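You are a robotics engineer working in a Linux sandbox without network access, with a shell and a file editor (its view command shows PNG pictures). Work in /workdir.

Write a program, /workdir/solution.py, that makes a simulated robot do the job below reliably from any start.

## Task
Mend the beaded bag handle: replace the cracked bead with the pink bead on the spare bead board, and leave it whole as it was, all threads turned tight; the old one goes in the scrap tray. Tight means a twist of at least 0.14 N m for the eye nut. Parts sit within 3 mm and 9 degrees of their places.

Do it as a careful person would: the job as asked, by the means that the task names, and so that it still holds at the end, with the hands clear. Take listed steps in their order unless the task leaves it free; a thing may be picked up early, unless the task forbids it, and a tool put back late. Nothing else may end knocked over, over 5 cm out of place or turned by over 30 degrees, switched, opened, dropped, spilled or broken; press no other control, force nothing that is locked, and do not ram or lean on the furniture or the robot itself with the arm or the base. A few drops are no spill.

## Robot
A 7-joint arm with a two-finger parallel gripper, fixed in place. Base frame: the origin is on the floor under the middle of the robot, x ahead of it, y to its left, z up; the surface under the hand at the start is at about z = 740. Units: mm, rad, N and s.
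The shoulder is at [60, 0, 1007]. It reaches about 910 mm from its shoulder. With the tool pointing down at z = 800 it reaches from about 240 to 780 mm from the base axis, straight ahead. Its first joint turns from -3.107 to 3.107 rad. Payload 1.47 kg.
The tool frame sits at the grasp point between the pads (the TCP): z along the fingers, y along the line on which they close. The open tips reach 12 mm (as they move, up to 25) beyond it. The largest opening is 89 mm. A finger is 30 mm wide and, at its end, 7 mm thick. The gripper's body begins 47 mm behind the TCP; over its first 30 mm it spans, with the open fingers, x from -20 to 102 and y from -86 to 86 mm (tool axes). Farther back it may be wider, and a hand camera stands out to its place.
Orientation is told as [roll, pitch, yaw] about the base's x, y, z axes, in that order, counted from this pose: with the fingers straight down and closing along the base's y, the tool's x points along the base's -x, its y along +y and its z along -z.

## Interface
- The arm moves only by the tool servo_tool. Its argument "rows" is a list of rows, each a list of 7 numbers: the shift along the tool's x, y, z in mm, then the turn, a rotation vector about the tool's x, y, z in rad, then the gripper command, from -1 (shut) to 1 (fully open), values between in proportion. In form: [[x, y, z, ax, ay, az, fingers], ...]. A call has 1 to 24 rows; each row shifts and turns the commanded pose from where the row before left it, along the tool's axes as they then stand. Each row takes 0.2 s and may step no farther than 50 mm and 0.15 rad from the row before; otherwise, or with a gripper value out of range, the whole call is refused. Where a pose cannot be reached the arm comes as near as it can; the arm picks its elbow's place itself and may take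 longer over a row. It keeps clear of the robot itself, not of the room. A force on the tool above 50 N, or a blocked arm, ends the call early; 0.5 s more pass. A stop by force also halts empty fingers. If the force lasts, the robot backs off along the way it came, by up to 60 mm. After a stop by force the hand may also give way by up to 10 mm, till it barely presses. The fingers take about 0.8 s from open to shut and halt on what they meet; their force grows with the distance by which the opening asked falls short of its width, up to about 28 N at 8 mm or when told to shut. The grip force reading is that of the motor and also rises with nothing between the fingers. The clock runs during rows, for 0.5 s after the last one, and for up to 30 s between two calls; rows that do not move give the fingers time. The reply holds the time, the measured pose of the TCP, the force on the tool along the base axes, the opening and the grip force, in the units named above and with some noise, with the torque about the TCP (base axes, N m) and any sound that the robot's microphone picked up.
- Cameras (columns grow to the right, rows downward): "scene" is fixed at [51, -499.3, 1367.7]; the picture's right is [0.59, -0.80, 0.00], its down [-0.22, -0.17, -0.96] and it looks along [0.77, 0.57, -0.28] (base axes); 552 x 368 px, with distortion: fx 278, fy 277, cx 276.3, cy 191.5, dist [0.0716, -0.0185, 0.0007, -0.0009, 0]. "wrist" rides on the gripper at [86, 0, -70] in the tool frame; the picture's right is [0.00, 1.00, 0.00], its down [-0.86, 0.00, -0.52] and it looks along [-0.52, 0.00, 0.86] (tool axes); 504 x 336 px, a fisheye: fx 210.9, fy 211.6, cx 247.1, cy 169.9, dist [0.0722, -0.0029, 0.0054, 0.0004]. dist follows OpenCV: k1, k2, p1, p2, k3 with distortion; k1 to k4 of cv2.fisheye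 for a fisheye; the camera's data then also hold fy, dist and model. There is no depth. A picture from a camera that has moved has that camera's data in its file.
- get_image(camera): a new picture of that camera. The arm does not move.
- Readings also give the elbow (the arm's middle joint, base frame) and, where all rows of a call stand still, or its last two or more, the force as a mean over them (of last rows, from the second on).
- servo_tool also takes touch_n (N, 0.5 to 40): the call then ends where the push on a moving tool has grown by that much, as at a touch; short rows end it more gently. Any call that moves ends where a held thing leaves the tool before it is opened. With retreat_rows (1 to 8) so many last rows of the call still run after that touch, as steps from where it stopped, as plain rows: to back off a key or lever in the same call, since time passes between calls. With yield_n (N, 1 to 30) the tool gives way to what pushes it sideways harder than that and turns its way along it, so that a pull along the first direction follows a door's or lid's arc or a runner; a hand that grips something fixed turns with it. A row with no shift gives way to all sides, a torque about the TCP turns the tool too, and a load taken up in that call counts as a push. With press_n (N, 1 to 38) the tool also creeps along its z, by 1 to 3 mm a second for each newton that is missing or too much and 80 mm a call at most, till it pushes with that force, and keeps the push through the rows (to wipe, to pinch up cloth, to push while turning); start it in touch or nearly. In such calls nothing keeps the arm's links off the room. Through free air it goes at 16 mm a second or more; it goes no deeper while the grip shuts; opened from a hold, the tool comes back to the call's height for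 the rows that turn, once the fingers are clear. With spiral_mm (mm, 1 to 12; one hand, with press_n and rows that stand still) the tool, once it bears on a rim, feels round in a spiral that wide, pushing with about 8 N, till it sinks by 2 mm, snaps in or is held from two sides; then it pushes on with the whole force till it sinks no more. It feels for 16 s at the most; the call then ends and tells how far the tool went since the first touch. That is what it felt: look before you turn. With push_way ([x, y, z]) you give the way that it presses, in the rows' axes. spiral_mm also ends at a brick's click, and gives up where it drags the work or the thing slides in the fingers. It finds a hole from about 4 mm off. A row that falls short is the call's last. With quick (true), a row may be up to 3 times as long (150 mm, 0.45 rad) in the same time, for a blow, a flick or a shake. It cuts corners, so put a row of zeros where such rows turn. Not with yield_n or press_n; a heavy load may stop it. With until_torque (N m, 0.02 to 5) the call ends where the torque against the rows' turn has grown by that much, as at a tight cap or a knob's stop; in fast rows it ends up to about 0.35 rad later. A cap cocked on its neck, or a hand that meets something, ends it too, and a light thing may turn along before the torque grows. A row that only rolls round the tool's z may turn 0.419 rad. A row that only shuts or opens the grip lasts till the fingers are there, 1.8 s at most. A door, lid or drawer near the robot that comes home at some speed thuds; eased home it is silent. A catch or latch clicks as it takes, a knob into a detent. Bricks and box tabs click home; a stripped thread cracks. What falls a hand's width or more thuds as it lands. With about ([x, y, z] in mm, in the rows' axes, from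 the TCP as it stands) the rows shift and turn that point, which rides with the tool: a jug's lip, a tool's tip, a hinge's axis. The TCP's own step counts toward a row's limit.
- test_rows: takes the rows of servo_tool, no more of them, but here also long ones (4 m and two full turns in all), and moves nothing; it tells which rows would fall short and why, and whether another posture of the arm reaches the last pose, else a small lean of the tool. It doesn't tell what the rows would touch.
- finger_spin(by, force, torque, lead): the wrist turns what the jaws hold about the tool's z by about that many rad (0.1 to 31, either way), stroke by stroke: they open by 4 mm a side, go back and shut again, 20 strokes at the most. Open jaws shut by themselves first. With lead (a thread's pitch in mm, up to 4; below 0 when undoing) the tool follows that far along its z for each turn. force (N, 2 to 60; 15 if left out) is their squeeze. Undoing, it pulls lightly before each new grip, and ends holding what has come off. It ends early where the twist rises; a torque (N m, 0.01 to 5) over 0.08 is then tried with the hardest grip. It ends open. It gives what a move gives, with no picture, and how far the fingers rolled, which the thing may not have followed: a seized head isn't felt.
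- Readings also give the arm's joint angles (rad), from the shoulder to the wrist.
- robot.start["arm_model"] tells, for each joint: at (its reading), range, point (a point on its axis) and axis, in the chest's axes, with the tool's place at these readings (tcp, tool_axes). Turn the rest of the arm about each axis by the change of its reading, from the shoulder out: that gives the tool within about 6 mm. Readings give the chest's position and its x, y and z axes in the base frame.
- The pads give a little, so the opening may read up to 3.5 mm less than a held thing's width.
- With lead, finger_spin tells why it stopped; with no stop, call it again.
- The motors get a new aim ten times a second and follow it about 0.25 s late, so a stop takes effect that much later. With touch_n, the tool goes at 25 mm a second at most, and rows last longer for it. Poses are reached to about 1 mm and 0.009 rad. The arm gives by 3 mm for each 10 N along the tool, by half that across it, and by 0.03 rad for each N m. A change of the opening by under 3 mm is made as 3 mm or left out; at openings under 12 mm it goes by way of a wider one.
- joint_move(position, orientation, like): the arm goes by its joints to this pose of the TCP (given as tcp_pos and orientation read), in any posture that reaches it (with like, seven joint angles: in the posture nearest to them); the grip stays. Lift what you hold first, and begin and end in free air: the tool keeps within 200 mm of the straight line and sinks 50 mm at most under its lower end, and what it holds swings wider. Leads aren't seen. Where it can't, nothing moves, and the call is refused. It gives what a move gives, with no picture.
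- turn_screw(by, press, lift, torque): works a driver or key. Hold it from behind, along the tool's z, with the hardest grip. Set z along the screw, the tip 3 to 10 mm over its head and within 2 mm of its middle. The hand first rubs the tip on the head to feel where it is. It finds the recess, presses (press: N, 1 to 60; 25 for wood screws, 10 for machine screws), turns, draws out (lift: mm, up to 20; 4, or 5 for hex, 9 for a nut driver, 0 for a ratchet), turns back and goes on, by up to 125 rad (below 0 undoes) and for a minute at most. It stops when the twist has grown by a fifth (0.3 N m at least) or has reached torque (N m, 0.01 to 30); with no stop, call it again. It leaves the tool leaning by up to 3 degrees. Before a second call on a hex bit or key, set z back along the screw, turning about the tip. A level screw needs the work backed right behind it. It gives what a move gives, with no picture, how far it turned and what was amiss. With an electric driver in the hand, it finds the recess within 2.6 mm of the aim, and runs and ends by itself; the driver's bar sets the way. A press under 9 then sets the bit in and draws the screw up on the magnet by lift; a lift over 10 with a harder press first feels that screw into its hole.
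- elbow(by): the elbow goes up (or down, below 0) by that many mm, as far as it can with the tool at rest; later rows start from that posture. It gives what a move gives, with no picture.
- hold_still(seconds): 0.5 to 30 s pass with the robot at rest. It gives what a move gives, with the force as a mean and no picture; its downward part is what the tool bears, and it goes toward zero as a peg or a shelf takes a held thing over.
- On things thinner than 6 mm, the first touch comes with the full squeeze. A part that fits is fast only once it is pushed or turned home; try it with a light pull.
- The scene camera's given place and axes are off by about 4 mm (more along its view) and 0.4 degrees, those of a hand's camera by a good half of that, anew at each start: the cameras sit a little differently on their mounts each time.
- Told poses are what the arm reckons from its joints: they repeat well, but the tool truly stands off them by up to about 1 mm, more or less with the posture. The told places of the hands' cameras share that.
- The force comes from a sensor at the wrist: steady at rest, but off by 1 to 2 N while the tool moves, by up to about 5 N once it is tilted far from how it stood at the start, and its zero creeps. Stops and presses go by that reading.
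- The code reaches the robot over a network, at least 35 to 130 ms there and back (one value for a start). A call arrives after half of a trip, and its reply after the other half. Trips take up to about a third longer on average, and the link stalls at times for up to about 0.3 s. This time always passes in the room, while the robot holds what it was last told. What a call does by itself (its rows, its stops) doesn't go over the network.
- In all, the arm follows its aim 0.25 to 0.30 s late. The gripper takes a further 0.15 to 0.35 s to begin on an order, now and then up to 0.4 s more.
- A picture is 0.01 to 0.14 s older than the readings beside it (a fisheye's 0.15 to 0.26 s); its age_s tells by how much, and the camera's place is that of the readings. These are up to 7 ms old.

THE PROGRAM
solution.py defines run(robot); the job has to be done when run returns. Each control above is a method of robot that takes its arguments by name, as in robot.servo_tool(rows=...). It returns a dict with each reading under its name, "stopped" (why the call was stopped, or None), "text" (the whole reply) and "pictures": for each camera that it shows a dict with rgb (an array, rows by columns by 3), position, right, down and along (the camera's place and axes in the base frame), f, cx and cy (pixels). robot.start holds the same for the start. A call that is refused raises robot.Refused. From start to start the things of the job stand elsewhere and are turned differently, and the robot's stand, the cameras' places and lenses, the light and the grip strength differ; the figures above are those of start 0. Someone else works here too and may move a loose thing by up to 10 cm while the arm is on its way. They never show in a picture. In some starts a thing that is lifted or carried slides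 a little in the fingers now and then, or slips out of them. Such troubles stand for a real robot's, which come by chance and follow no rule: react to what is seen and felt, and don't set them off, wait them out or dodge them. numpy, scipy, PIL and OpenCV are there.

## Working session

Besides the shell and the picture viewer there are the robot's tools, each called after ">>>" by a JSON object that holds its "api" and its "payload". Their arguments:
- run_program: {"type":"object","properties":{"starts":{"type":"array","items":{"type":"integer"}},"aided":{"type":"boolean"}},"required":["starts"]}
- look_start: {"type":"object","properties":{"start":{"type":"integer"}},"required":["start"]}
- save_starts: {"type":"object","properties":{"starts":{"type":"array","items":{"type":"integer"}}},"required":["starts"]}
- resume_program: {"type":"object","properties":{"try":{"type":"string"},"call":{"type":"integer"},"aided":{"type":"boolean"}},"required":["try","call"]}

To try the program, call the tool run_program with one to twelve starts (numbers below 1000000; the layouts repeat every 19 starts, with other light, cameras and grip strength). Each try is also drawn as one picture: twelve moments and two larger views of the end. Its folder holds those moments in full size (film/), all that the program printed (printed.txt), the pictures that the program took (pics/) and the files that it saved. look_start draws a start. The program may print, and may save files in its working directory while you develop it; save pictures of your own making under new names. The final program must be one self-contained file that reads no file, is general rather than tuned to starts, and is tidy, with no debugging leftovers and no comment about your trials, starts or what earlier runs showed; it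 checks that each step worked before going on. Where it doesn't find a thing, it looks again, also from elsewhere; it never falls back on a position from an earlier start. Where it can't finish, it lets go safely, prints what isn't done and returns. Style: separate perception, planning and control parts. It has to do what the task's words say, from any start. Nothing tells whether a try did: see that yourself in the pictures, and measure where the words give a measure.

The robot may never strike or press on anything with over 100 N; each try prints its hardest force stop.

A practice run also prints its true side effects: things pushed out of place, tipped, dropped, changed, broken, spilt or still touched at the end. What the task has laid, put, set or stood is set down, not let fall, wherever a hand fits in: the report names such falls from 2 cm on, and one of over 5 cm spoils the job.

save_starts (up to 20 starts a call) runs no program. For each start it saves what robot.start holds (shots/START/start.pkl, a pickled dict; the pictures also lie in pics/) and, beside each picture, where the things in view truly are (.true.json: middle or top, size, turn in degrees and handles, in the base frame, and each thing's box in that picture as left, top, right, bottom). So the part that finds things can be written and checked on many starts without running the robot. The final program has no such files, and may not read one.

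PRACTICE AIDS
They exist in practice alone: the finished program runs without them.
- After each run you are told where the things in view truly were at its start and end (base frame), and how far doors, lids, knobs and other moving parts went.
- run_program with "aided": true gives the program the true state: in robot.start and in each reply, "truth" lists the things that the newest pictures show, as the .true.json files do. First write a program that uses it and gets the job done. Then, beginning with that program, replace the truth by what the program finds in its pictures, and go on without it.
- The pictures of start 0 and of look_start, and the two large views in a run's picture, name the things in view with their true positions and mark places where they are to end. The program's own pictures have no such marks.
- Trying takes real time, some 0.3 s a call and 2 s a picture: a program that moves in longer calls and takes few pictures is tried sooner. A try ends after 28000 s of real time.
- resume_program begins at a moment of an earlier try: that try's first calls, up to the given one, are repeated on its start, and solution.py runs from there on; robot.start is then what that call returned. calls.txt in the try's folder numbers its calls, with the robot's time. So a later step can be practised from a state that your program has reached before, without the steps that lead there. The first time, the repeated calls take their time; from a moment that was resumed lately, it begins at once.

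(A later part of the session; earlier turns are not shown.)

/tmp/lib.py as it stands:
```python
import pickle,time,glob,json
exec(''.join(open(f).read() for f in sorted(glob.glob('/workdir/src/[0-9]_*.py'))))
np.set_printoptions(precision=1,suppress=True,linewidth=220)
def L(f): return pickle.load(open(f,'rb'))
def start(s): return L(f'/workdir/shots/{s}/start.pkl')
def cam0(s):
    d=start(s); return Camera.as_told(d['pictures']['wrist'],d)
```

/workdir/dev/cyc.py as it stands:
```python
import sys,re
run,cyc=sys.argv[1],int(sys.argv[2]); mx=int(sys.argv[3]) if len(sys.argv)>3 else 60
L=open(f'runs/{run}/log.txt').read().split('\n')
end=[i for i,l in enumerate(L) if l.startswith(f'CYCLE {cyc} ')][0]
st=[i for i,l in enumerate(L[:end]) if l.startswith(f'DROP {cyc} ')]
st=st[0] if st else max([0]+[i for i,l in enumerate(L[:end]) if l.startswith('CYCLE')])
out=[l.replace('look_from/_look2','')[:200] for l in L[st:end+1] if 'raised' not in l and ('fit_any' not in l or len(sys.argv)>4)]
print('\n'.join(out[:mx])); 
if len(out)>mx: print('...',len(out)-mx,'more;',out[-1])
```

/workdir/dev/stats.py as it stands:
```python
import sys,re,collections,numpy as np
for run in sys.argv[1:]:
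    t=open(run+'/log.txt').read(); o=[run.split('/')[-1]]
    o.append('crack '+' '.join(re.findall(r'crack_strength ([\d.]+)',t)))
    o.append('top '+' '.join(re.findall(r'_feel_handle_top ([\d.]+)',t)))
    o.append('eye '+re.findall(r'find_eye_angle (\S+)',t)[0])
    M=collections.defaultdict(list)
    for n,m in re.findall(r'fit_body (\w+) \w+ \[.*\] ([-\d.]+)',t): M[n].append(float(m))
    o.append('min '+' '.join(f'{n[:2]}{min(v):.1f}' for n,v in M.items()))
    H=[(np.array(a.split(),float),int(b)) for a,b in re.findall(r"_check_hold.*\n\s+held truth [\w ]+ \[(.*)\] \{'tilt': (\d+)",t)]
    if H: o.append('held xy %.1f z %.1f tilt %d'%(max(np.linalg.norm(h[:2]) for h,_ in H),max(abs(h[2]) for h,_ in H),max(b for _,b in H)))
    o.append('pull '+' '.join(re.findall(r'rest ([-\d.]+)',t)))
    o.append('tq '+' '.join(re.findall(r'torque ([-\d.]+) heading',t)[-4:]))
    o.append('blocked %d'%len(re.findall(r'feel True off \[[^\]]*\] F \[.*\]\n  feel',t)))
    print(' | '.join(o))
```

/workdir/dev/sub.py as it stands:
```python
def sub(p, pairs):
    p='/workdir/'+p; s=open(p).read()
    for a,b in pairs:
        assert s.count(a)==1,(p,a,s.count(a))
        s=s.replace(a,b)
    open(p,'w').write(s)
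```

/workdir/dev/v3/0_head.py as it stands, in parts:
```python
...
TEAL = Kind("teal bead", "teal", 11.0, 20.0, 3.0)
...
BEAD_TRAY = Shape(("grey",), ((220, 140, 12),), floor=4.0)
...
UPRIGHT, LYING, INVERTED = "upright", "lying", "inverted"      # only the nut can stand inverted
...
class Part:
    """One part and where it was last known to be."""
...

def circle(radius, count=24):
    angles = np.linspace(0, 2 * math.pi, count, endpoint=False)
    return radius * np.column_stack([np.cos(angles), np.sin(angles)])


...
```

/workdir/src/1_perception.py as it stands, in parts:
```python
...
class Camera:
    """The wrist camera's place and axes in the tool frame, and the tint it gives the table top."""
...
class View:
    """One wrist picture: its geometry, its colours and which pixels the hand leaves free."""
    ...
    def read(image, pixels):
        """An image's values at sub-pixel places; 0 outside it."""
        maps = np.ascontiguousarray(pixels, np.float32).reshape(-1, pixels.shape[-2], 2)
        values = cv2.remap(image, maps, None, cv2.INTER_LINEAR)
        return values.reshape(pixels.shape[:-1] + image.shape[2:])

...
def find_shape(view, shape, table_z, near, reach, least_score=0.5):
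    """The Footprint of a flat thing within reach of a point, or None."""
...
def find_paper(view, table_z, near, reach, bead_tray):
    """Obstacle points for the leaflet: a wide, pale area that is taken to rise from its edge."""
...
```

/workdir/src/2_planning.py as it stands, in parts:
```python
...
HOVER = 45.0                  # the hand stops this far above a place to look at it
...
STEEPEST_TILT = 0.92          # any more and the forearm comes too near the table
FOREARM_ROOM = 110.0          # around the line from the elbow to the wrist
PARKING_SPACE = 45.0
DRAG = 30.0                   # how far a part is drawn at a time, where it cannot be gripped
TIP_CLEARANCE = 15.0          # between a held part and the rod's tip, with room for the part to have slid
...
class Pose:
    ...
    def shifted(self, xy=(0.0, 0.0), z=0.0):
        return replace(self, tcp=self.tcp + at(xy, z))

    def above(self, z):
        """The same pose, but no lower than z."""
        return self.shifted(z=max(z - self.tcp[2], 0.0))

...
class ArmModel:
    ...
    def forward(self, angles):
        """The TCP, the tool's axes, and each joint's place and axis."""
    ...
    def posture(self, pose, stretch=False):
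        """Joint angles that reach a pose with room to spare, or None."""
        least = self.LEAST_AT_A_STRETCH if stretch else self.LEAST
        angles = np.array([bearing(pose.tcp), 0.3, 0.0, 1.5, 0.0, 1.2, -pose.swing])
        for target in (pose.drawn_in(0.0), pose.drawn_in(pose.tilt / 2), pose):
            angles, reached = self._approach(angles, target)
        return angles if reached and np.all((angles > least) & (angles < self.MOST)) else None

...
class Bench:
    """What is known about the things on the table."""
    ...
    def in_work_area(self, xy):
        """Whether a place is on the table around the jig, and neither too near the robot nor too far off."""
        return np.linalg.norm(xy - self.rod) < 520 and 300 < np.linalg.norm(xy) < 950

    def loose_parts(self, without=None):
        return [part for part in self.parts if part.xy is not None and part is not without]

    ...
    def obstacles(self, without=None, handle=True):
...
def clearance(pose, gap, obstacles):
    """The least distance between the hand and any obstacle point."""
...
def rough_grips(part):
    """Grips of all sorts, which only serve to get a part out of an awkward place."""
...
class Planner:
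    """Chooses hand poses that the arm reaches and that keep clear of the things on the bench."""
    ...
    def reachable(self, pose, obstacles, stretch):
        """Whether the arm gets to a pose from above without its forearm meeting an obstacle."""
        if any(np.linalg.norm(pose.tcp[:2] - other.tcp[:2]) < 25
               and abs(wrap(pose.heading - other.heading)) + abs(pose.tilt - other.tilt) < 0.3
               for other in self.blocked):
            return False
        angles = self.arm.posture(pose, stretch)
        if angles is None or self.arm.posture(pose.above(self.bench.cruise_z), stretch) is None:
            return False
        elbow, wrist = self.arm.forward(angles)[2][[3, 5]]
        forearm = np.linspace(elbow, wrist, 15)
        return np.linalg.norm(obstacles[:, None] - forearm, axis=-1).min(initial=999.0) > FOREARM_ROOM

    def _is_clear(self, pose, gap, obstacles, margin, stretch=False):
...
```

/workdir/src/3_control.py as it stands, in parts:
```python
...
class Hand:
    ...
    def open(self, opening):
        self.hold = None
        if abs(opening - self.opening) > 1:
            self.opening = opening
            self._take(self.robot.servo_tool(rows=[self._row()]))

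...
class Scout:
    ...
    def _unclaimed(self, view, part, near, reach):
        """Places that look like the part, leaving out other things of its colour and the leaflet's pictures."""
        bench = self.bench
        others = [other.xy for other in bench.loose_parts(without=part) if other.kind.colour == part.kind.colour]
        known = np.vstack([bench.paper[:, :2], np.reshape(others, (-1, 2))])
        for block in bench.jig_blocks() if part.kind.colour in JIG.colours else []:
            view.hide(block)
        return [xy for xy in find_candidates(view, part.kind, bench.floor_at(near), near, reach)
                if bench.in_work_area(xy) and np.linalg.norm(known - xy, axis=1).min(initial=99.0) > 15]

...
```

View /tmp/a.png

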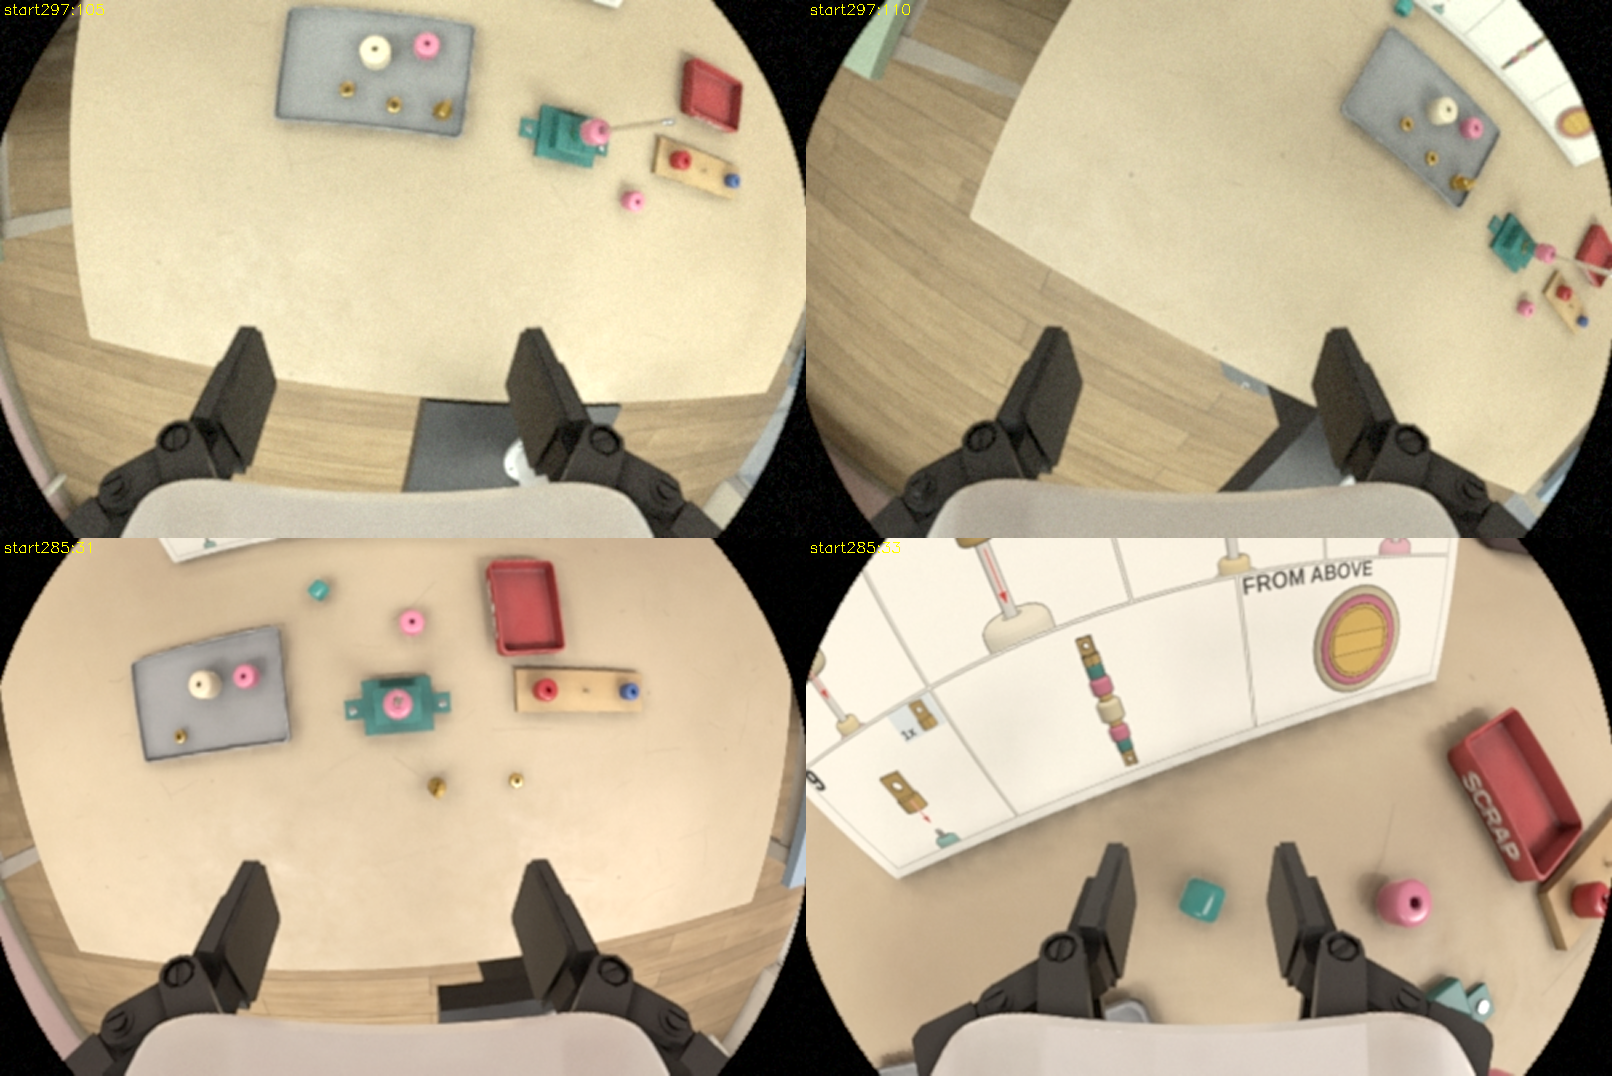

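```bash
cd /workdir && cat > /tmp/pk.py <<'EOF'
exec(open('/tmp/lib.py').read())
import os
s=start(0); b=Bench(); b.rod=np.array([650.,250]); P=Planner(s,b)
for i in range(0,33):
    d=L(f'runs/026_start285/snap_{i:03d}.pkl')
    if d['tag'].startswith('overview') or 'measure' in d['tag']:
        v=View(Camera(*d['camera']),d['pic'],d)
        b.bead_tray=b.bead_tray or find_shape(v,BEAD_TRAY,740,b.rod,330.,0.8)
        b.paper=np.vstack([b.paper,find_paper(v,740,b.rod,450.,b.bead_tray)])
print(len(b.paper))
p=Part(TEAL,'t',np.array([794.8,329.1]),740,LYING,math.radians(136))
print(np.linalg.norm(b.paper[:,:2]-p.xy,axis=1).min())
b.on_rod=b.on_rod[:2]
obs=b.obstacles(without=p)
for g in rough_grips(p):
    c=min(clearance(g.pose.shifted(z=r),g.opening,obs) for r in (0,HOVER))
    a=P.arm.posture(g.pose,True); a2=P.arm.posture(g.pose.above(b.cruise_z),True)
    if g.pose.tilt>0.3 and abs(g.pose.swing)<0.9: print(round(g.pose.swing,2),round(g.pose.tilt,2),g.pose.tcp,round(c,1),a,a2)
EOF
python3 /tmp/pk.py | head -30
```

```text
1882
93.20649119025997
0.41 0.4 [794.9 329.2 771.2] 34.5 [ 0.4  1.4  0.   0.6  0.2  0.9 -0.5] None
0.41 0.82 [789.4 323.5 770.4] 0.0 [ 0.4  1.1  0.   1.2  1.2  0.3 -1.5] [ 0.4  0.7  0.   1.2  0.7  0.5 -0.9]
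0.41 0.4 [794.9 329.2 776.7] 36.8 [ 0.4  1.3  0.   0.6  0.2  0.9 -0.5] None
0.41 0.82 [789.4 323.5 775.9] 0.0 [ 0.4  1.1  0.   1.2  1.2  0.3 -1.5] [ 0.4  0.7  0.   1.2  0.7  0.5 -0.9]
0.21 0.4 [794.9 329.2 771.2] 32.1 [ 0.4  1.3  0.   0.7  0.1  0.8 -0.3] None
0.21 0.82 [788.4 324.7 770.4] 0.0 None [ 0.4  0.7  0.   1.3  0.4  0.3 -0.6]
0.21 0.4 [794.9 329.2 776.7] 34.0 [ 0.4  1.3  0.   0.7  0.1  0.8 -0.3] None
0.21 0.82 [788.4 324.7 775.9] 0.0 None [ 0.4  0.7  0.   1.3  0.4  0.3 -0.6]
0.61 0.4 [794.9 329.2 771.2] 31.5 None None
0.62 0.82 [790.6 322.5 770.4] 18.9 [ 0.4  1.1  0.   1.1  1.1  0.5 -1.6] [ 0.3  0.8  0.   1.1  0.8  0.7 -1.2]
0.61 0.4 [794.9 329.2 776.7] 32.4 None None
0.62 0.82 [790.6 322.5 775.9] 20.9 [ 0.4  1.1  0.   1.1  1.1  0.5 -1.6] [ 0.3  0.8  0.   1.1  0.8  0.7 -1.2]
0.01 0.4 [794.9 329.2 771.2] 29.6 [ 0.4  1.3  0.   0.7 -0.   0.7  0. ] None
0.01 0.82 [787.6 326.  770.4] 0.0 None [ 0.4  0.7  0.   1.4 -0.1  0.3  0.1]
0.01 0.4 [794.9 329.2 776.7] 31.7 [ 0.4  1.3  0.   0.7 -0.   0.7  0. ] None
0.01 0.82 [787.6 326.  775.9] 0.0 None [ 0.4  0.7  0.   1.4 -0.1  0.3  0.1]
-0.76 0.4 [794.9 329.  771.2] 39.8 None None
-0.77 0.82 [787.5 331.9 770.4] 26.7 [ 0.5  1.2  0.   0.9 -1.   0.7  1.6] [ 0.6  0.9  0.   0.9 -0.8  1.   1.3]
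-0.76 0.4 [794.9 329.  776.7] 42.0 None None
-0.77 0.82 [787.5 331.9 775.9] 31.6 [ 0.5  1.2  0.   0.9 -1.   0.7  1.6] [ 0.6  0.9  0.   0.9 -0.8  1.   1.3]
0.81 0.4 [794.9 329.2 771.2] 26.4 None None
0.82 0.82 [792.  321.8 770.4] 30.9 [ 0.3  1.2  0.   0.9  1.   0.7 -1.6] [ 0.3  0.9  0.   0.9  0.8  1.  -1.3]
0.81 0.4 [794.9 329.2 776.7] 27.6 None None
0.82 0.82 [792.  321.8 775.9] 38.7 [ 0.3  1.2  0.   0.9  1.   0.7 -1.6] [ 0.3  0.9  0.   0.9  0.8  1.  -1.3]
0.41 0.4 [794.9 329.2 771.2] 37.5 [ 0.4  1.4  0.   0.6  0.2  0.9 -0.5] None
0.41 0.82 [789.4 323.5 770.4] 0.0 [ 0.4  1.1  0.   1.2  1.2  0.3 -1.5] [ 0.4  0.7  0.   1.2  0.7  0.5 -0.9]
0.41 0.4 [794.9 329.2 776.7] 39.7 [ 0.4  1.3  0.   0.6  0.2  0.9 -0.5] None
0.41 0.82 [789.4 323.5 775.9] 0.0 [ 0.4  1.1  0.   1.2  1.2  0.3 -1.5] [ 0.4  0.7  0.   1.2  0.7  0.5 -0.9]
```

```bash
cd /workdir && cat >> /tmp/pk.py <<'EOF'
print('---')
for g in rough_grips(p):
    c=min(clearance(g.pose.shifted(z=r),g.opening,obs) for r in (0,HOVER))
    a=P.arm.posture(g.pose,True); a2=P.arm.posture(g.pose.above(b.cruise_z),True)
    if a is not None and a2 is not None and c>1:
        e,w=P.arm.forward(a)[2][[3,5]]; print(round(g.pose.swing,2),round(g.pose.tilt,2),round(c),round(np.linalg.norm(obs[:,None]-np.linspace(e,w,15),axis=-1).min()),e,w)
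EOF
python3 /tmp/pk.py | sed -n '/---/,$p'
```

```text
---
0.62 0.82 19 42 [ 329.5  100.2 1083.7] [629.7 211.8 939.6]
0.62 0.82 21 44 [ 328.6   99.7 1087.3] [629.4 211.4 944.6]
-0.77 0.82 27 92 [ 310.7  152.5 1056.2] [594.4 325.  941.7]
-0.77 0.82 32 93 [ 310.1  152.2 1060. ] [594.1 325.1 946.9]
0.82 0.82 31 66 [ 340.3   86.  1057.7] [657.2 183.2 941.7]
0.82 0.82 39 68 [ 339.7   85.7 1061.5] [657.1 183.  946.9]
0.62 0.82 19 42 [ 329.5  100.2 1083.7] [629.7 211.8 939.6]
0.62 0.82 21 44 [ 328.6   99.7 1087.3] [629.4 211.4 944.6]
-0.77 0.82 27 92 [ 310.7  152.5 1056.2] [594.4 325.  941.7]
-0.77 0.82 32 93 [ 310.1  152.2 1060. ] [594.1 325.1 946.9]
0.82 0.82 33 66 [ 340.3   86.  1057.7] [657.2 183.2 941.7]
0.82 0.82 39 68 [ 339.7   85.7 1061.5] [657.1 183.  946.9]
```

```bash
cd /workdir && python3 - <<'EOF'
exec(open('dev/sub.py').read())
sub('src/2_planning.py',[
('''FOREARM_ROOM = 110.0          # around the line from the elbow to the wrist
''','''FOREARM_ROOM = 110.0          # around the line from the elbow to the wrist
FOREARM_ROOM_AT_A_STRETCH = 85.0
'''),
('''        return np.linalg.norm(obstacles[:, None] - forearm, axis=-1).min(initial=999.0) > FOREARM_ROOM
''','''        room = np.linalg.norm(obstacles[:, None] - forearm, axis=-1).min(initial=999.0)
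        return room > (FOREARM_ROOM_AT_A_STRETCH if stretch else FOREARM_ROOM)
'''),
])
sub('src/3_control.py',[
('''        others = [other.xy for other in bench.loose_parts(without=part) if other.kind.colour == part.kind.colour]
        known = np.vstack([bench.paper[:, :2], np.reshape(others, (-1, 2))])
''','''        others = [other.xy for other in bench.loose_parts(without=part) if other.kind.colour == part.kind.colour]
'''),
('''                if bench.in_work_area(xy) and np.linalg.norm(known - xy, axis=1).min(initial=99.0) > 15]''',
 '''                if bench.in_work_area(xy) and distance_to(others, xy) > 15 and distance_to(bench.paper[:, :2], xy) > 6]'''),
])
sub('src/0_head.py',[
('''def circle(radius, count=24):''','''def distance_to(places, xy):
    """How far a point of the plane is from the nearest of some places."""
    return np.linalg.norm(np.reshape(places, (-1, 2)) - xy, axis=1).min(initial=math.inf)


def circle(radius, count=24):'''),
])
EOF
dev/build.sh debug; awk 'length>120{print FILENAME": "FNR}' src/*.py
```

```text
1935 solution.py
src/3_control.py: 696
src/3_control.py: 729
```

>>> {"api": "run_program", "payload": {"starts": [304,305,306,307,308,309,310,311,312,313,314,315], "aided": true}}

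```text
start 304: the program ran to its end; ended at 773 s after 456 calls; force stops 0; side effects: none; picture: runs/027_start304/film.png
truly, at the start (base frame, mm): teal bead middle [650.0, 250.0, 789.0], turned -90.0 degrees; pink bead middle [742.0, 227.0, 752.0], turned 34.0 degrees; cream bead middle [650.0, 250.0, 848.0], turned -90.0 degrees; pink bead middle [650.0, 250.0, 885.0], turned -90.0 degrees; teal bead middle [650.0, 250.0, 907.0], turned -90.0 degrees; eye nut middle [650.0, 250.0, 935.0], turned -90.0 degrees; cracked bead middle [650.0, 250.0, 811.0], turned -90.0 degrees; scrap tray top [758.0, 93.0, 744.0], turned -176.0 degrees
truly, at the end (base frame, mm): teal bead middle [650.0, 250.0, 789.0], turned -91.0 degrees; pink bead middle [650.0, 250.0, 811.0], turned -67.0 degrees; cream bead middle [650.0, 250.0, 848.0], turned -92.0 degrees; spacer bead middle [650.0, 250.0, 868.0], turned -103.0 degrees; pink bead middle [650.0, 250.0, 885.0], turned -92.0 degrees; teal bead middle [650.0, 250.0, 907.0], turned -92.0 degrees; eye nut middle [650.0, 250.0, 935.0], turned -92.0 degrees; cracked bead middle [759.0, 93.0, 756.0], turned -92.0 degrees; scrap tray top [758.0, 93.0, 744.0], turned -176.0 degrees; red bead middle [660.0, 80.0, 764.0], turned -90.0 degrees; spare bead board middle [660.0, 20.0, 751.0], turned -90.0 degrees
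the eye nut is tight at 0.24 N m
the handle is mended

start 305: the program ran to its end; ended at 768 s after 453 calls; force stops 0; side effects: none; picture: runs/027_start305/film.png
truly, at the start (base frame, mm): teal bead middle [600.0, 200.0, 789.0], turned -90.0 degrees; pink bead middle [559.0, 129.0, 752.0], turned -136.0 degrees; cream bead middle [600.0, 200.0, 848.0], turned -90.0 degrees; pink bead middle [600.0, 200.0, 885.0], turned -90.0 degrees; teal bead middle [600.0, 200.0, 907.0], turned -90.0 degrees; eye nut middle [600.0, 200.0, 935.0], turned -90.0 degrees; cracked bead middle [600.0, 200.0, 811.0], turned -90.0 degrees; scrap tray top [708.0, 59.0, 744.0], turned 98.0 degrees; red bead middle [610.0, 30.0, 764.0], turned -90.0 degrees; spare bead board middle [610.0, -30.0, 751.0], turned -90.0 degrees; blue bead middle [610.0, -90.0, 762.0], turned -90.0 degrees
truly, at the end (base frame, mm): teal bead middle [600.0, 200.0, 789.0], turned -91.0 degrees; pink bead middle [600.0, 201.0, 811.0], turned 137.0 degrees; cream bead middle [600.0, 200.0, 848.0], turned -91.0 degrees; pink bead middle [600.0, 200.0, 885.0], turned -91.0 degrees; teal bead middle [600.0, 200.0, 907.0], turned -91.0 degrees; eye nut middle [600.0, 200.0, 935.0], turned -93.0 degrees; cracked bead middle [710.0, 60.0, 756.0], turned -92.0 degrees; scrap tray top [708.0, 59.0, 744.0], turned 98.0 degrees; red bead middle [610.0, 30.0, 764.0], turned -90.0 degrees; spare bead board middle [610.0, -30.0, 751.0], turned -90.0 degrees; blue bead middle [610.0, -90.0, 762.0], turned -90.0 degrees
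the eye nut is tight at 0.23 N m
the handle is mended

start 306: the program ran to its end; ended at 780 s after 448 calls; force stops 0; side effects: none; picture: runs/027_start306/film.png
truly, at the start (base frame, mm): pink bead middle [616.0, 144.0, 752.0], turned -106.0 degrees; cream bead middle [650.0, 200.0, 848.0], turned -90.0 degrees; pink bead middle [650.0, 200.0, 885.0], turned -90.0 degrees; teal bead middle [650.0, 200.0, 907.0], turned -90.0 degrees; eye nut middle [650.0, 200.0, 935.0], turned -90.0 degrees; cracked bead middle [650.0, 200.0, 811.0], turned -90.0 degrees; scrap tray top [561.0, 7.0, 744.0], turned 13.0 degrees; scrap tray middle [561.0, 7.0, 752.0], turned 13.0 degrees; red bead middle [660.0, 30.0, 764.0], turned -90.0 degrees; spare bead board middle [660.0, -30.0, 751.0], turned -90.0 degrees; blue bead middle [660.0, -90.0, 762.0], turned -90.0 degrees
truly, at the end (base frame, mm): teal bead middle [650.0, 200.0, 789.0], turned -91.0 degrees; pink bead middle [650.0, 200.0, 811.0], turned 176.0 degrees; cream bead middle [650.0, 201.0, 848.0], turned -90.0 degrees; spacer bead middle [650.0, 201.0, 868.0], turned -103.0 degrees; pink bead middle [650.0, 201.0, 885.0], turned -91.0 degrees; teal bead middle [650.0, 201.0, 907.0], turned -101.0 degrees; eye nut middle [650.0, 200.0, 935.0], turned -91.0 degrees; cracked bead middle [563.0, 7.0, 756.0], turned -131.0 degrees; scrap tray top [561.0, 7.0, 744.0], turned 13.0 degrees; scrap tray middle [561.0, 7.0, 752.0], turned 13.0 degrees; red bead middle [660.0, 30.0, 764.0], turned -90.0 degrees; spare bead board middle [660.0, -30.0, 751.0], turned -90.0 degrees
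the eye nut is tight at 0.22 N m
the handle is mended

start 307: the program ran to its end; ended at 826 s after 456 calls; force stops 0; side effects: none; picture: runs/027_start307/film.png
truly, at the start (base frame, mm): teal bead middle [600.0, 250.0, 789.0], turned -90.0 degrees; pink bead middle [676.0, 36.0, 752.0], turned 110.0 degrees; cream bead middle [600.0, 250.0, 848.0], turned -90.0 degrees; pink bead middle [600.0, 250.0, 885.0], turned -90.0 degrees; teal bead middle [600.0, 250.0, 907.0], turned -90.0 degrees; eye nut middle [600.0, 250.0, 935.0], turned -90.0 degrees; cracked bead middle [600.0, 250.0, 811.0], turned -90.0 degrees; scrap tray top [705.0, 142.0, 744.0], turned 104.0 degrees; red bead middle [610.0, 80.0, 764.0], turned -90.0 degrees
truly, at the end (base frame, mm): teal bead middle [600.0, 250.0, 789.0], turned -90.0 degrees; pink bead middle [600.0, 250.0, 811.0], turned 11.0 degrees; cream bead middle [600.0, 250.0, 848.0], turned -91.0 degrees; pink bead middle [600.0, 249.0, 885.0], turned -91.0 degrees; teal bead middle [600.0, 250.0, 907.0], turned -92.0 degrees; eye nut middle [600.0, 250.0, 935.0], turned -93.0 degrees; cracked bead middle [707.0, 142.0, 756.0], turned -8.0 degrees; scrap tray top [705.0, 142.0, 744.0], turned 104.0 degrees; red bead middle [610.0, 80.0, 764.0], turned -90.0 degrees; spare bead board middle [610.0, 20.0, 751.0], turned -90.0 degrees; blue bead middle [610.0, -40.0, 762.0], turned -90.0 degrees; scrap tray middle [705.0, 142.0, 752.0], turned 104.0 degrees
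the eye nut is tight at 0.21 N m
the handle is mended

start 308: the program ran to its end; ended at 917 s after 525 calls; force stops 0; side effects: none; picture: runs/027_start308/film.png
truly, at the start (base frame, mm): teal bead middle [600.0, 250.0, 789.0], turned -90.0 degrees; pink bead middle [547.0, 252.0, 752.0], turned -139.0 degrees; cream bead middle [600.0, 250.0, 848.0], turned -90.0 degrees; spacer bead middle [600.0, 250.0, 868.0], turned -90.0 degrees; pink bead middle [600.0, 250.0, 885.0], turned -90.0 degrees; teal bead middle [600.0, 250.0, 907.0], turned -90.0 degrees; eye nut middle [600.0, 250.0, 935.0], turned -90.0 degrees; cracked bead middle [600.0, 250.0, 811.0], turned -90.0 degrees; scrap tray top [720.0, 20.0, 744.0], turned -90.0 degrees; blue bead middle [610.0, -40.0, 762.0], turned -90.0 degrees; spare bead board middle [610.0, 20.0, 751.0], turned -90.0 degrees; red bead middle [610.0, 80.0, 764.0], turned -90.0 degrees; scrap tray middle [720.0, 20.0, 752.0], turned -90.0 degrees
truly, at the end (base frame, mm): teal bead middle [600.0, 250.0, 789.0], turned -90.0 degrees; pink bead middle [600.0, 251.0, 811.0], turned -142.0 degrees; cream bead middle [600.0, 250.0, 848.0], turned -96.0 degrees; pink bead middle [600.0, 250.0, 885.0], turned -90.0 degrees; teal bead middle [600.0, 250.0, 907.0], turned -94.0 degrees; eye nut middle [600.0, 250.0, 935.0], turned 88.0 degrees; cracked bead middle [722.0, 21.0, 756.0], turned 125.0 degrees; scrap tray top [720.0, 20.0, 744.0], turned -90.0 degrees; red bead middle [610.0, 80.0, 764.0], turned -90.0 degrees; spare bead board middle [610.0, 20.0, 751.0], turned -90.0 degrees; blue bead middle [610.0, -40.0, 762.0], turned -90.0 degrees
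setback: the eye nut slipped out of the fingers
setback: the cracked bead slipped out of the fingers
the eye nut is tight at 0.22 N m
the handle is mended

start 309: the program ran to its end; ended at 774 s after 448 calls; force stops 0; side effects: none; picture: runs/027_start309/film.png
truly, at the start (base frame, mm): teal bead middle [550.0, 150.0, 789.0], turned -90.0 degrees; pink bead middle [516.0, 204.0, 752.0], turned 27.0 degrees; cream bead middle [550.0, 150.0, 848.0], turned -90.0 degrees; pink bead middle [550.0, 150.0, 885.0], turned -90.0 degrees; teal bead middle [550.0, 150.0, 907.0], turned -90.0 degrees; eye nut middle [550.0, 150.0, 935.0], turned -90.0 degrees; cracked bead middle [550.0, 150.0, 811.0], turned -90.0 degrees; scrap tray top [659.0, 35.0, 744.0], turned -106.0 degrees; bead tray middle [590.0, 390.0, 746.0], turned -90.0 degrees
truly, at the end (base frame, mm): teal bead middle [550.0, 150.0, 789.0], turned -91.0 degrees; pink bead middle [550.0, 150.0, 811.0], turned 31.0 degrees; cream bead middle [550.0, 150.0, 848.0], turned -91.0 degrees; pink bead middle [550.0, 151.0, 885.0], turned -103.0 degrees; teal bead middle [550.0, 150.0, 907.0], turned -90.0 degrees; eye nut middle [550.0, 150.0, 935.0], turned -92.0 degrees; cracked bead middle [661.0, 33.0, 756.0], turned -11.0 degrees; scrap tray top [659.0, 35.0, 744.0], turned -106.0 degrees; red bead middle [560.0, -20.0, 764.0], turned -90.0 degrees; spare bead board middle [560.0, -80.0, 751.0], turned -90.0 degrees; scrap tray middle [659.0, 35.0, 752.0], turned -106.0 degrees; blue bead middle [560.0, -140.0, 762.0], turned -90.0 degrees; bead tray middle [590.0, 390.0, 746.0], turned -90.0 degrees
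the eye nut is tight at 0.22 N m
the handle is mended

start 310: the program ran to its end; ended at 858 s after 499 calls; force stops 0; side effects: none; picture: runs/027_start310/film.png
truly, at the start (base frame, mm): teal bead middle [650.0, 200.0, 789.0], turned -90.0 degrees; pink bead middle [756.0, 108.0, 752.0], turned -136.0 degrees; cream bead middle [650.0, 200.0, 848.0], turned -90.0 degrees; pink bead middle [650.0, 200.0, 885.0], turned -90.0 degrees; teal bead middle [650.0, 200.0, 907.0], turned -90.0 degrees; eye nut middle [650.0, 200.0, 935.0], turned -90.0 degrees; cracked bead middle [650.0, 200.0, 811.0], turned -90.0 degrees; scrap tray top [770.0, -30.0, 744.0], turned -90.0 degrees; blue bead middle [660.0, -90.0, 762.0], turned -90.0 degrees; red bead middle [660.0, 30.0, 764.0], turned -90.0 degrees; spare bead board middle [660.0, -30.0, 751.0], turned -90.0 degrees
truly, at the end (base frame, mm): teal bead middle [650.0, 200.0, 789.0], turned -91.0 degrees; pink bead middle [650.0, 201.0, 811.0], turned 141.0 degrees; cream bead middle [650.0, 201.0, 848.0], turned -97.0 degrees; spacer bead middle [650.0, 201.0, 868.0], turned -103.0 degrees; pink bead middle [650.0, 200.0, 885.0], turned -91.0 degrees; teal bead middle [650.0, 200.0, 907.0], turned -102.0 degrees; eye nut middle [650.0, 200.0, 935.0], turned -92.0 degrees; cracked bead middle [773.0, -30.0, 756.0], turned -112.0 degrees; scrap tray top [770.0, -30.0, 744.0], turned -90.0 degrees; red bead middle [660.0, 30.0, 764.0], turned -90.0 degrees; spare bead board middle [660.0, -30.0, 751.0], turned -90.0 degrees
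the eye nut is tight at 0.22 N m
the handle is mended

start 311: the program ran to its end; ended at 788 s after 456 calls; force stops 0; side effects: none; picture: runs/027_start311/film.png
truly, at the start (base frame, mm): teal bead middle [650.0, 250.0, 789.0], turned -90.0 degrees; pink bead middle [670.0, 151.0, 752.0], turned -32.0 degrees; cream bead middle [650.0, 250.0, 848.0], turned -90.0 degrees; pink bead middle [650.0, 250.0, 885.0], turned -90.0 degrees; teal bead middle [650.0, 250.0, 907.0], turned -90.0 degrees; eye nut middle [650.0, 250.0, 935.0], turned -90.0 degrees; cracked bead middle [650.0, 250.0, 811.0], turned -90.0 degrees; scrap tray top [770.0, 20.0, 744.0], turned -90.0 degrees
truly, at the end (base frame, mm): teal bead middle [650.0, 250.0, 789.0], turned -91.0 degrees; pink bead middle [650.0, 250.0, 811.0], turned -36.0 degrees; cream bead middle [650.0, 250.0, 848.0], turned -91.0 degrees; spacer bead middle [650.0, 251.0, 868.0], turned -101.0 degrees; pink bead middle [650.0, 250.0, 885.0], turned -91.0 degrees; teal bead middle [650.0, 251.0, 907.0], turned -90.0 degrees; eye nut middle [650.0, 250.0, 935.0], turned -95.0 degrees; cracked bead middle [771.0, 19.0, 756.0], turned -109.0 degrees; scrap tray top [770.0, 20.0, 744.0], turned -90.0 degrees; red bead middle [660.0, 80.0, 764.0], turned -90.0 degrees; spare bead board middle [660.0, 20.0, 751.0], turned -90.0 degrees
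the eye nut is tight at 0.25 N m
the handle is mended

start 312: the program ran to its end; ended at 802 s after 459 calls; force stops 0; side effects: none; picture: runs/027_start312/film.png
truly, at the start (base frame, mm): teal bead middle [550.0, 250.0, 789.0], turned -90.0 degrees; pink bead middle [651.0, 184.0, 752.0], turned -153.0 degrees; cream bead middle [550.0, 250.0, 848.0], turned -90.0 degrees; pink bead middle [550.0, 250.0, 885.0], turned -90.0 degrees; teal bead middle [550.0, 250.0, 907.0], turned -90.0 degrees; eye nut middle [550.0, 250.0, 935.0], turned -90.0 degrees; cracked bead middle [550.0, 250.0, 811.0], turned -90.0 degrees; scrap tray top [670.0, 20.0, 744.0], turned -90.0 degrees; red bead middle [560.0, 80.0, 764.0], turned -90.0 degrees
truly, at the end (base frame, mm): teal bead middle [550.0, 250.0, 789.0], turned -90.0 degrees; pink bead middle [550.0, 250.0, 811.0], turned 122.0 degrees; cream bead middle [550.0, 251.0, 848.0], turned -92.0 degrees; pink bead middle [550.0, 251.0, 885.0], turned -80.0 degrees; teal bead middle [550.0, 251.0, 907.0], turned -92.0 degrees; eye nut middle [550.0, 250.0, 935.0], turned -94.0 degrees; cracked bead middle [673.0, 21.0, 756.0], turned -112.0 degrees; scrap tray top [670.0, 20.0, 744.0], turned -90.0 degrees; red bead middle [560.0, 80.0, 764.0], turned -90.0 degrees; spare bead board middle [560.0, 20.0, 751.0], turned -90.0 degrees; blue bead middle [560.0, -40.0, 762.0], turned -90.0 degrees
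the eye nut is tight at 0.24 N m
the handle is mended

start 313: the program ran to its end; ended at 781 s after 456 calls; force stops 0; side effects: none; picture: runs/027_start313/film.png
truly, at the start (base frame, mm): teal bead middle [550.0, 300.0, 789.0], turned -90.0 degrees; pink bead middle [485.0, 344.0, 752.0], turned 8.0 degrees; cream bead middle [550.0, 300.0, 848.0], turned -90.0 degrees; pink bead middle [550.0, 300.0, 885.0], turned -90.0 degrees; teal bead middle [550.0, 300.0, 907.0], turned -90.0 degrees; eye nut middle [550.0, 300.0, 935.0], turned -90.0 degrees; cracked bead middle [550.0, 300.0, 811.0], turned -90.0 degrees; scrap tray top [670.0, 70.0, 744.0], turned -90.0 degrees; blue bead middle [560.0, 10.0, 762.0], turned -90.0 degrees; spare bead board middle [560.0, 70.0, 751.0], turned -90.0 degrees
truly, at the end (base frame, mm): teal bead middle [550.0, 301.0, 789.0], turned -90.0 degrees; pink bead middle [550.0, 301.0, 811.0], turned 0.0 degrees; cream bead middle [550.0, 301.0, 848.0], turned -91.0 degrees; pink bead middle [550.0, 301.0, 885.0], turned -79.0 degrees; teal bead middle [550.0, 301.0, 907.0], turned -91.0 degrees; eye nut middle [550.0, 300.0, 935.0], turned -91.0 degrees; cracked bead middle [673.0, 71.0, 756.0], turned -111.0 degrees; scrap tray top [670.0, 70.0, 744.0], turned -90.0 degrees; red bead middle [560.0, 130.0, 764.0], turned -90.0 degrees; spare bead board middle [560.0, 70.0, 751.0], turned -90.0 degrees; blue bead middle [560.0, 10.0, 762.0], turned -90.0 degrees
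the eye nut is tight at 0.22 N m
the handle is mended

start 314: the program ran to its end; ended at 772 s after 447 calls; force stops 0; side effects: none; picture: runs/027_start314/film.png
truly, at the start (base frame, mm): pink bead middle [774.0, 99.0, 752.0], turned 29.0 degrees; cream bead middle [700.0, 150.0, 848.0], turned -90.0 degrees; pink bead middle [700.0, 150.0, 885.0], turned -90.0 degrees; teal bead middle [700.0, 150.0, 907.0], turned -90.0 degrees; eye nut middle [700.0, 150.0, 935.0], turned -90.0 degrees; cracked bead middle [700.0, 150.0, 811.0], turned -90.0 degrees; scrap tray top [820.0, -80.0, 744.0], turned -90.0 degrees
truly, at the end (base frame, mm): teal bead middle [700.0, 150.0, 789.0], turned -91.0 degrees; pink bead middle [700.0, 151.0, 811.0], turned -59.0 degrees; cream bead middle [700.0, 150.0, 848.0], turned -91.0 degrees; spacer bead middle [699.0, 150.0, 868.0], turned -106.0 degrees; pink bead middle [699.0, 150.0, 885.0], turned -92.0 degrees; teal bead middle [699.0, 150.0, 907.0], turned -104.0 degrees; eye nut middle [700.0, 150.0, 935.0], turned -93.0 degrees; cracked bead middle [821.0, -81.0, 756.0], turned -107.0 degrees; scrap tray top [820.0, -80.0, 744.0], turned -90.0 degrees; handle rod middle [700.0, 150.0, 839.0], turned -91.0 degrees; red bead middle [710.0, -20.0, 764.0], turned -90.0 degrees
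the eye nut is tight at 0.22 N m
the handle is mended

start 315: the program ran to its end; ended at 852 s after 510 calls; force stops 0; side effects: none; picture: runs/027_start315/film.png
truly, at the start (base frame, mm): teal bead middle [600.0, 250.0, 789.0], turned -90.0 degrees; pink bead middle [515.0, 241.0, 752.0], turned -165.0 degrees; cream bead middle [600.0, 250.0, 848.0], turned -90.0 degrees; pink bead middle [600.0, 250.0, 885.0], turned -90.0 degrees; teal bead middle [600.0, 250.0, 907.0], turned -90.0 degrees; eye nut middle [600.0, 250.0, 935.0], turned -90.0 degrees; cracked bead middle [600.0, 250.0, 811.0], turned -90.0 degrees; scrap tray top [720.0, 20.0, 744.0], turned -90.0 degrees
truly, at the end (base frame, mm): teal bead middle [600.0, 250.0, 789.0], turned -91.0 degrees; pink bead middle [599.0, 251.0, 811.0], turned -169.0 degrees; cream bead middle [600.0, 250.0, 848.0], turned -92.0 degrees; pink bead middle [600.0, 251.0, 885.0], turned -94.0 degrees; teal bead middle [600.0, 251.0, 907.0], turned -94.0 degrees; eye nut middle [600.0, 250.0, 935.0], turned -92.0 degrees; cracked bead middle [721.0, 20.0, 756.0], turned -110.0 degrees; scrap tray top [720.0, 20.0, 744.0], turned -90.0 degrees; red bead middle [610.0, 80.0, 764.0], turned -90.0 degrees; spare bead board middle [610.0, 20.0, 751.0], turned -90.0 degrees; blue bead middle [610.0, -40.0, 762.0], turned -90.0 degrees
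setback: the spacer bead slipped out of the fingers
setback: the fingers missed the spacer bead
the eye nut is tight at 0.22 N m
the handle is mended
```

View /workdir/runs/027_start308/film.png

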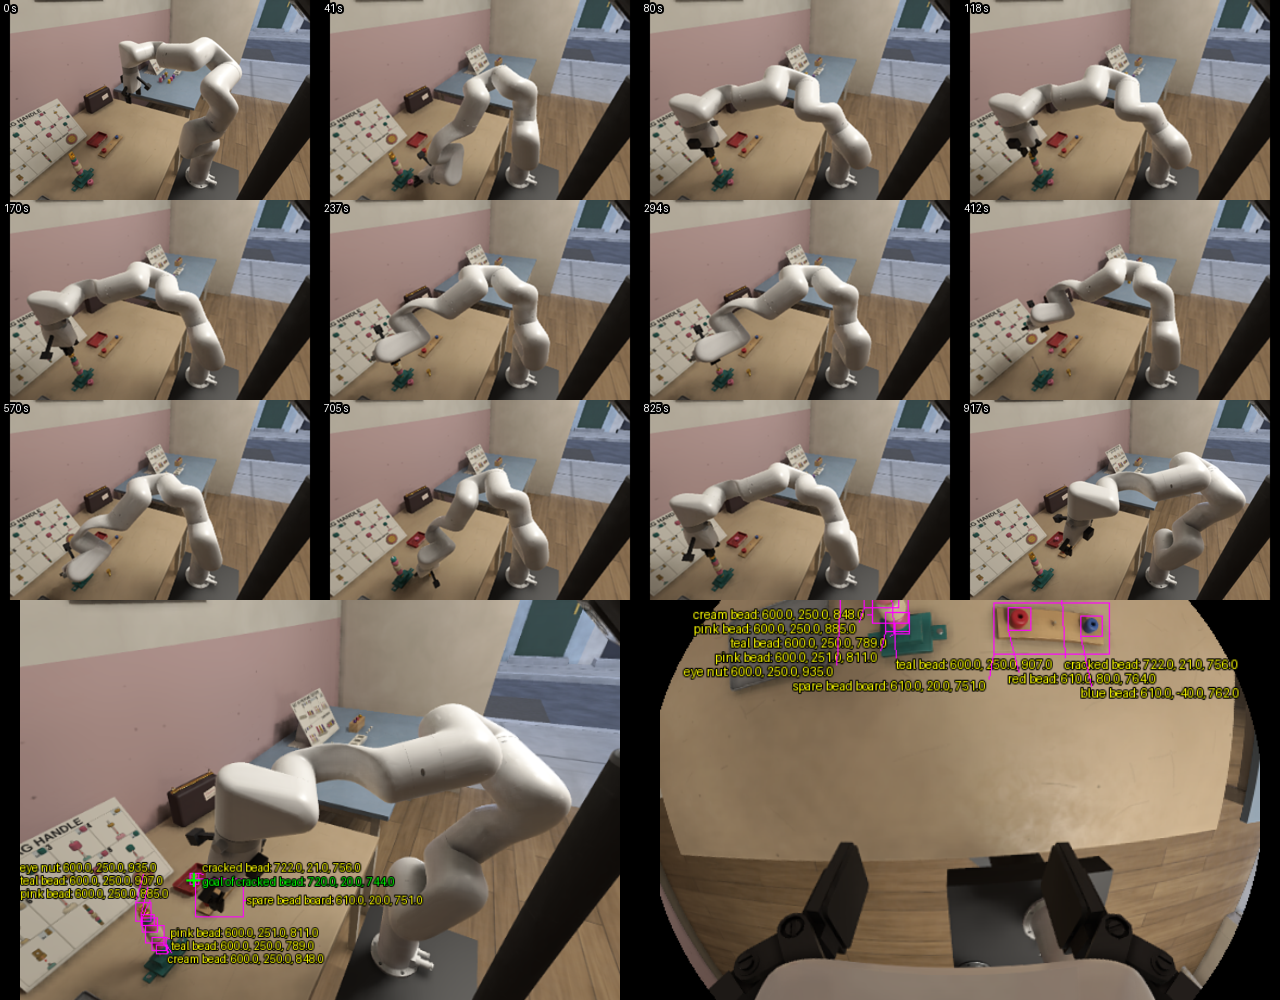

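```bash
cd /workdir; python3 dev/cyc.py 026_start285 7 40; echo; python3 dev/stats.py runs/027_*; grep -v "fit_any\|raised" runs/027_start315/log.txt | grep -B6 -A32 "spacer bead slipped" | cut -c1-170
```

```text
DROP 7 eye nut near [576.1 219.8 988.9] t=1045.0
  _take STOP None thud
  PRINT setback: the eye nut slipped out of the fingers
  shut_on False 0.0 of 6.0
LOOK 67 overview/ t=1066.7 tcp=[585.3, 255.5, 1049.9] q=[ 0.6  0.2 -0.1  1.6 -0.1  1.1  0.6]
LOOK 68 _inspect/ t=1074.0 tcp=[553.3, 214.9, 816.3] q=[ 0.8  0.4 -0.2  2.2 -1.4  0.6  2.3]
  find_eye_angle 159
  recognise eye nut [551.3 206.6] floor 740 upright 159 | truth eye nut err [ 1.3 -0.4] z 758.0 yaw 156.0 tilt 0
LOOK 69 _inspect/ t=1076.6 tcp=[544.9, 210.3, 816.1] q=[ 0.8  0.3 -0.2  2.2 -1.4  0.6  2.3]
  find_eye_angle 153
  recognise eye nut [551.4 206.9] floor 740 upright 153 | truth eye nut err [ 1.4 -0.1] z 758.0 yaw 156.0 tilt 0
  pick swing -0.83 tilt 0.00 ready True width 6.0 open 34 z 784 upright
LOOK 70 _pick/_centre_on/_look2 t=1086.7 tcp=[551.4, 206.6, 784.3] q=[ 0.6  0.5 -0.2  2.   0.1  0.7  0.8]
  fit_body eye nut [-0.2 -0.2] 1.54
  _set_down None
  _set_down [551.8 210.3] floor 740 swing -0.80 tilt 0.00 upright
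  feel True off [ 0.6 -0.1  5. ] F [-0.8, -0.5, -0.1]
  _carry === eye nut deliver t=1099.2
CYCLE 7 eye nut ok 76 s

027_start304 | crack 0.207 0.022 | top 953.26 953.16 | eye 91 | min ey1.4 pi2.4 sp2.6 cr1.2 te2.3 | held xy 1.0 z 0.7 tilt 1 | pull -2.31 -0.59 -0.5 -0.43 0.44 -1.42 | tq 0.1 0.16 0.18 0.25 | blocked 0
027_start305 | crack 0.191 0.017 | top 952.36 952.47 | eye 90 | min ey1.6 pi2.4 sp2.7 cr1.1 te2.3 | held xy 1.3 z 0.9 tilt 1 | pull -2.86 -0.73 -0.67 -0.74 -0.54 -2.2 | tq 0.09 0.13 0.19 0.22 | blocked 0
027_start306 | crack 0.190 0.018 | top 952.86 952.77 | eye 90 | min ey1.5 pi2.3 sp2.6 cr1.1 te2.2 | held xy 1.3 z 0.7 tilt 0 | pull -2.34 -0.48 -0.25 -0.47 -0.94 -2.38 | tq 0.1 0.14 0.2 0.24 | blocked 0
027_start307 | crack 0.173 0.016 | top 953.16 953.06 | eye 90 | min ey1.6 pi2.4 sp2.6 cr1.1 te2.2 | held xy 1.5 z 0.4 tilt 0 | pull -2.61 -0.72 -0.8 -0.75 -0.82 -2.56 | tq 0.1 0.17 0.19 0.21 | blocked 0
027_start308 | crack 0.137 0.030 | top 952.76 952.96 | eye 90 | min ey1.4 pi2.3 sp2.7 cr1.2 te2.2 | held xy 1.1 z 0.7 tilt 0 | pull -1.72 -0.25 -0.21 -0.37 -0.2 -2.01 | tq 0.1 0.14 0.2 0.24 | blocked 0
027_start309 | crack 0.183 0.018 | top 952.56 952.66 | eye 90 | min ey1.5 pi2.4 sp2.7 cr1.4 te2.2 | held xy 1.5 z 0.8 tilt 1 | pull -2.91 -0.65 -0.6 -0.61 -0.48 -2.0 | tq 0.09 0.15 0.2 0.22 | blocked 0
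027_start310 | crack 0.166 0.019 | top 952.46 952.56 | eye 90 | min ey1.4 pi2.4 sp2.7 cr1.3 te2.2 | held xy 1.9 z 1.1 tilt 2 | pull -2.59 -0.36 -0.08 -0.58 -0.37 -0.41 -0.29 -0.25 -0.32 -0.41 -0.79 -0.85 -0.18 -0.42 -0.59 -0.75 -0.43 -2.03 | tq 0.11 0.16 0.2 0.22 | blocked 0
027_start311 | crack 0.206 0.015 | top 952.97 952.66 | eye 89 | min ey1.6 pi2.3 sp2.6 cr1.0 te2.3 | held xy 1.5 z 0.5 tilt 1 | pull -1.83 -0.37 -0.35 -0.45 -0.78 -2.48 | tq 0.13 0.19 0.17 0.25 | blocked 0
027_start312 | crack 0.101 0.015 | top 953.06 952.86 | eye 91 | min ey1.6 pi2.2 sp2.5 cr1.1 te2.0 | held xy 1.2 z 0.3 tilt 1 | pull -2.98 -0.4 -0.47 -0.33 0.42 -1.3 | tq 0.15 0.19 0.19 0.23 | blocked 0
027_start313 | crack 0.133 0.023 | top 952.66 952.66 | eye 91 | min ey1.4 pi2.2 sp2.6 cr1.1 te2.1 | held xy 1.3 z 0.5 tilt 1 | pull -1.79 -0.4 -0.33 -0.31 0.2 -1.79 | tq 0.11 0.14 0.17 0.19 | blocked 0
027_start314 | crack 0.205 0.026 | top 952.87 952.86 | eye 91 | min ey1.4 pi2.2 sp2.7 cr1.2 te2.1 | held xy 2.7 z 1.1 tilt 1 | pull -2.43 -0.55 -0.71 -0.57 -0.56 -2.38 | tq 0.07 0.13 0.16 0.24 | blocked 0
027_start315 | crack 0.239 0.017 | top 952.66 952.46 | eye 90 | min ey1.6 pi2.4 sp2.7 cr1.2 te2.5 | held xy 1.4 z 1.7 tilt 180 | pull -2.12 -0.22 -0.44 -0.25 -0.1 -1.84 | tq 0.07 0.12 0.16 0.21 | blocked 0
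```

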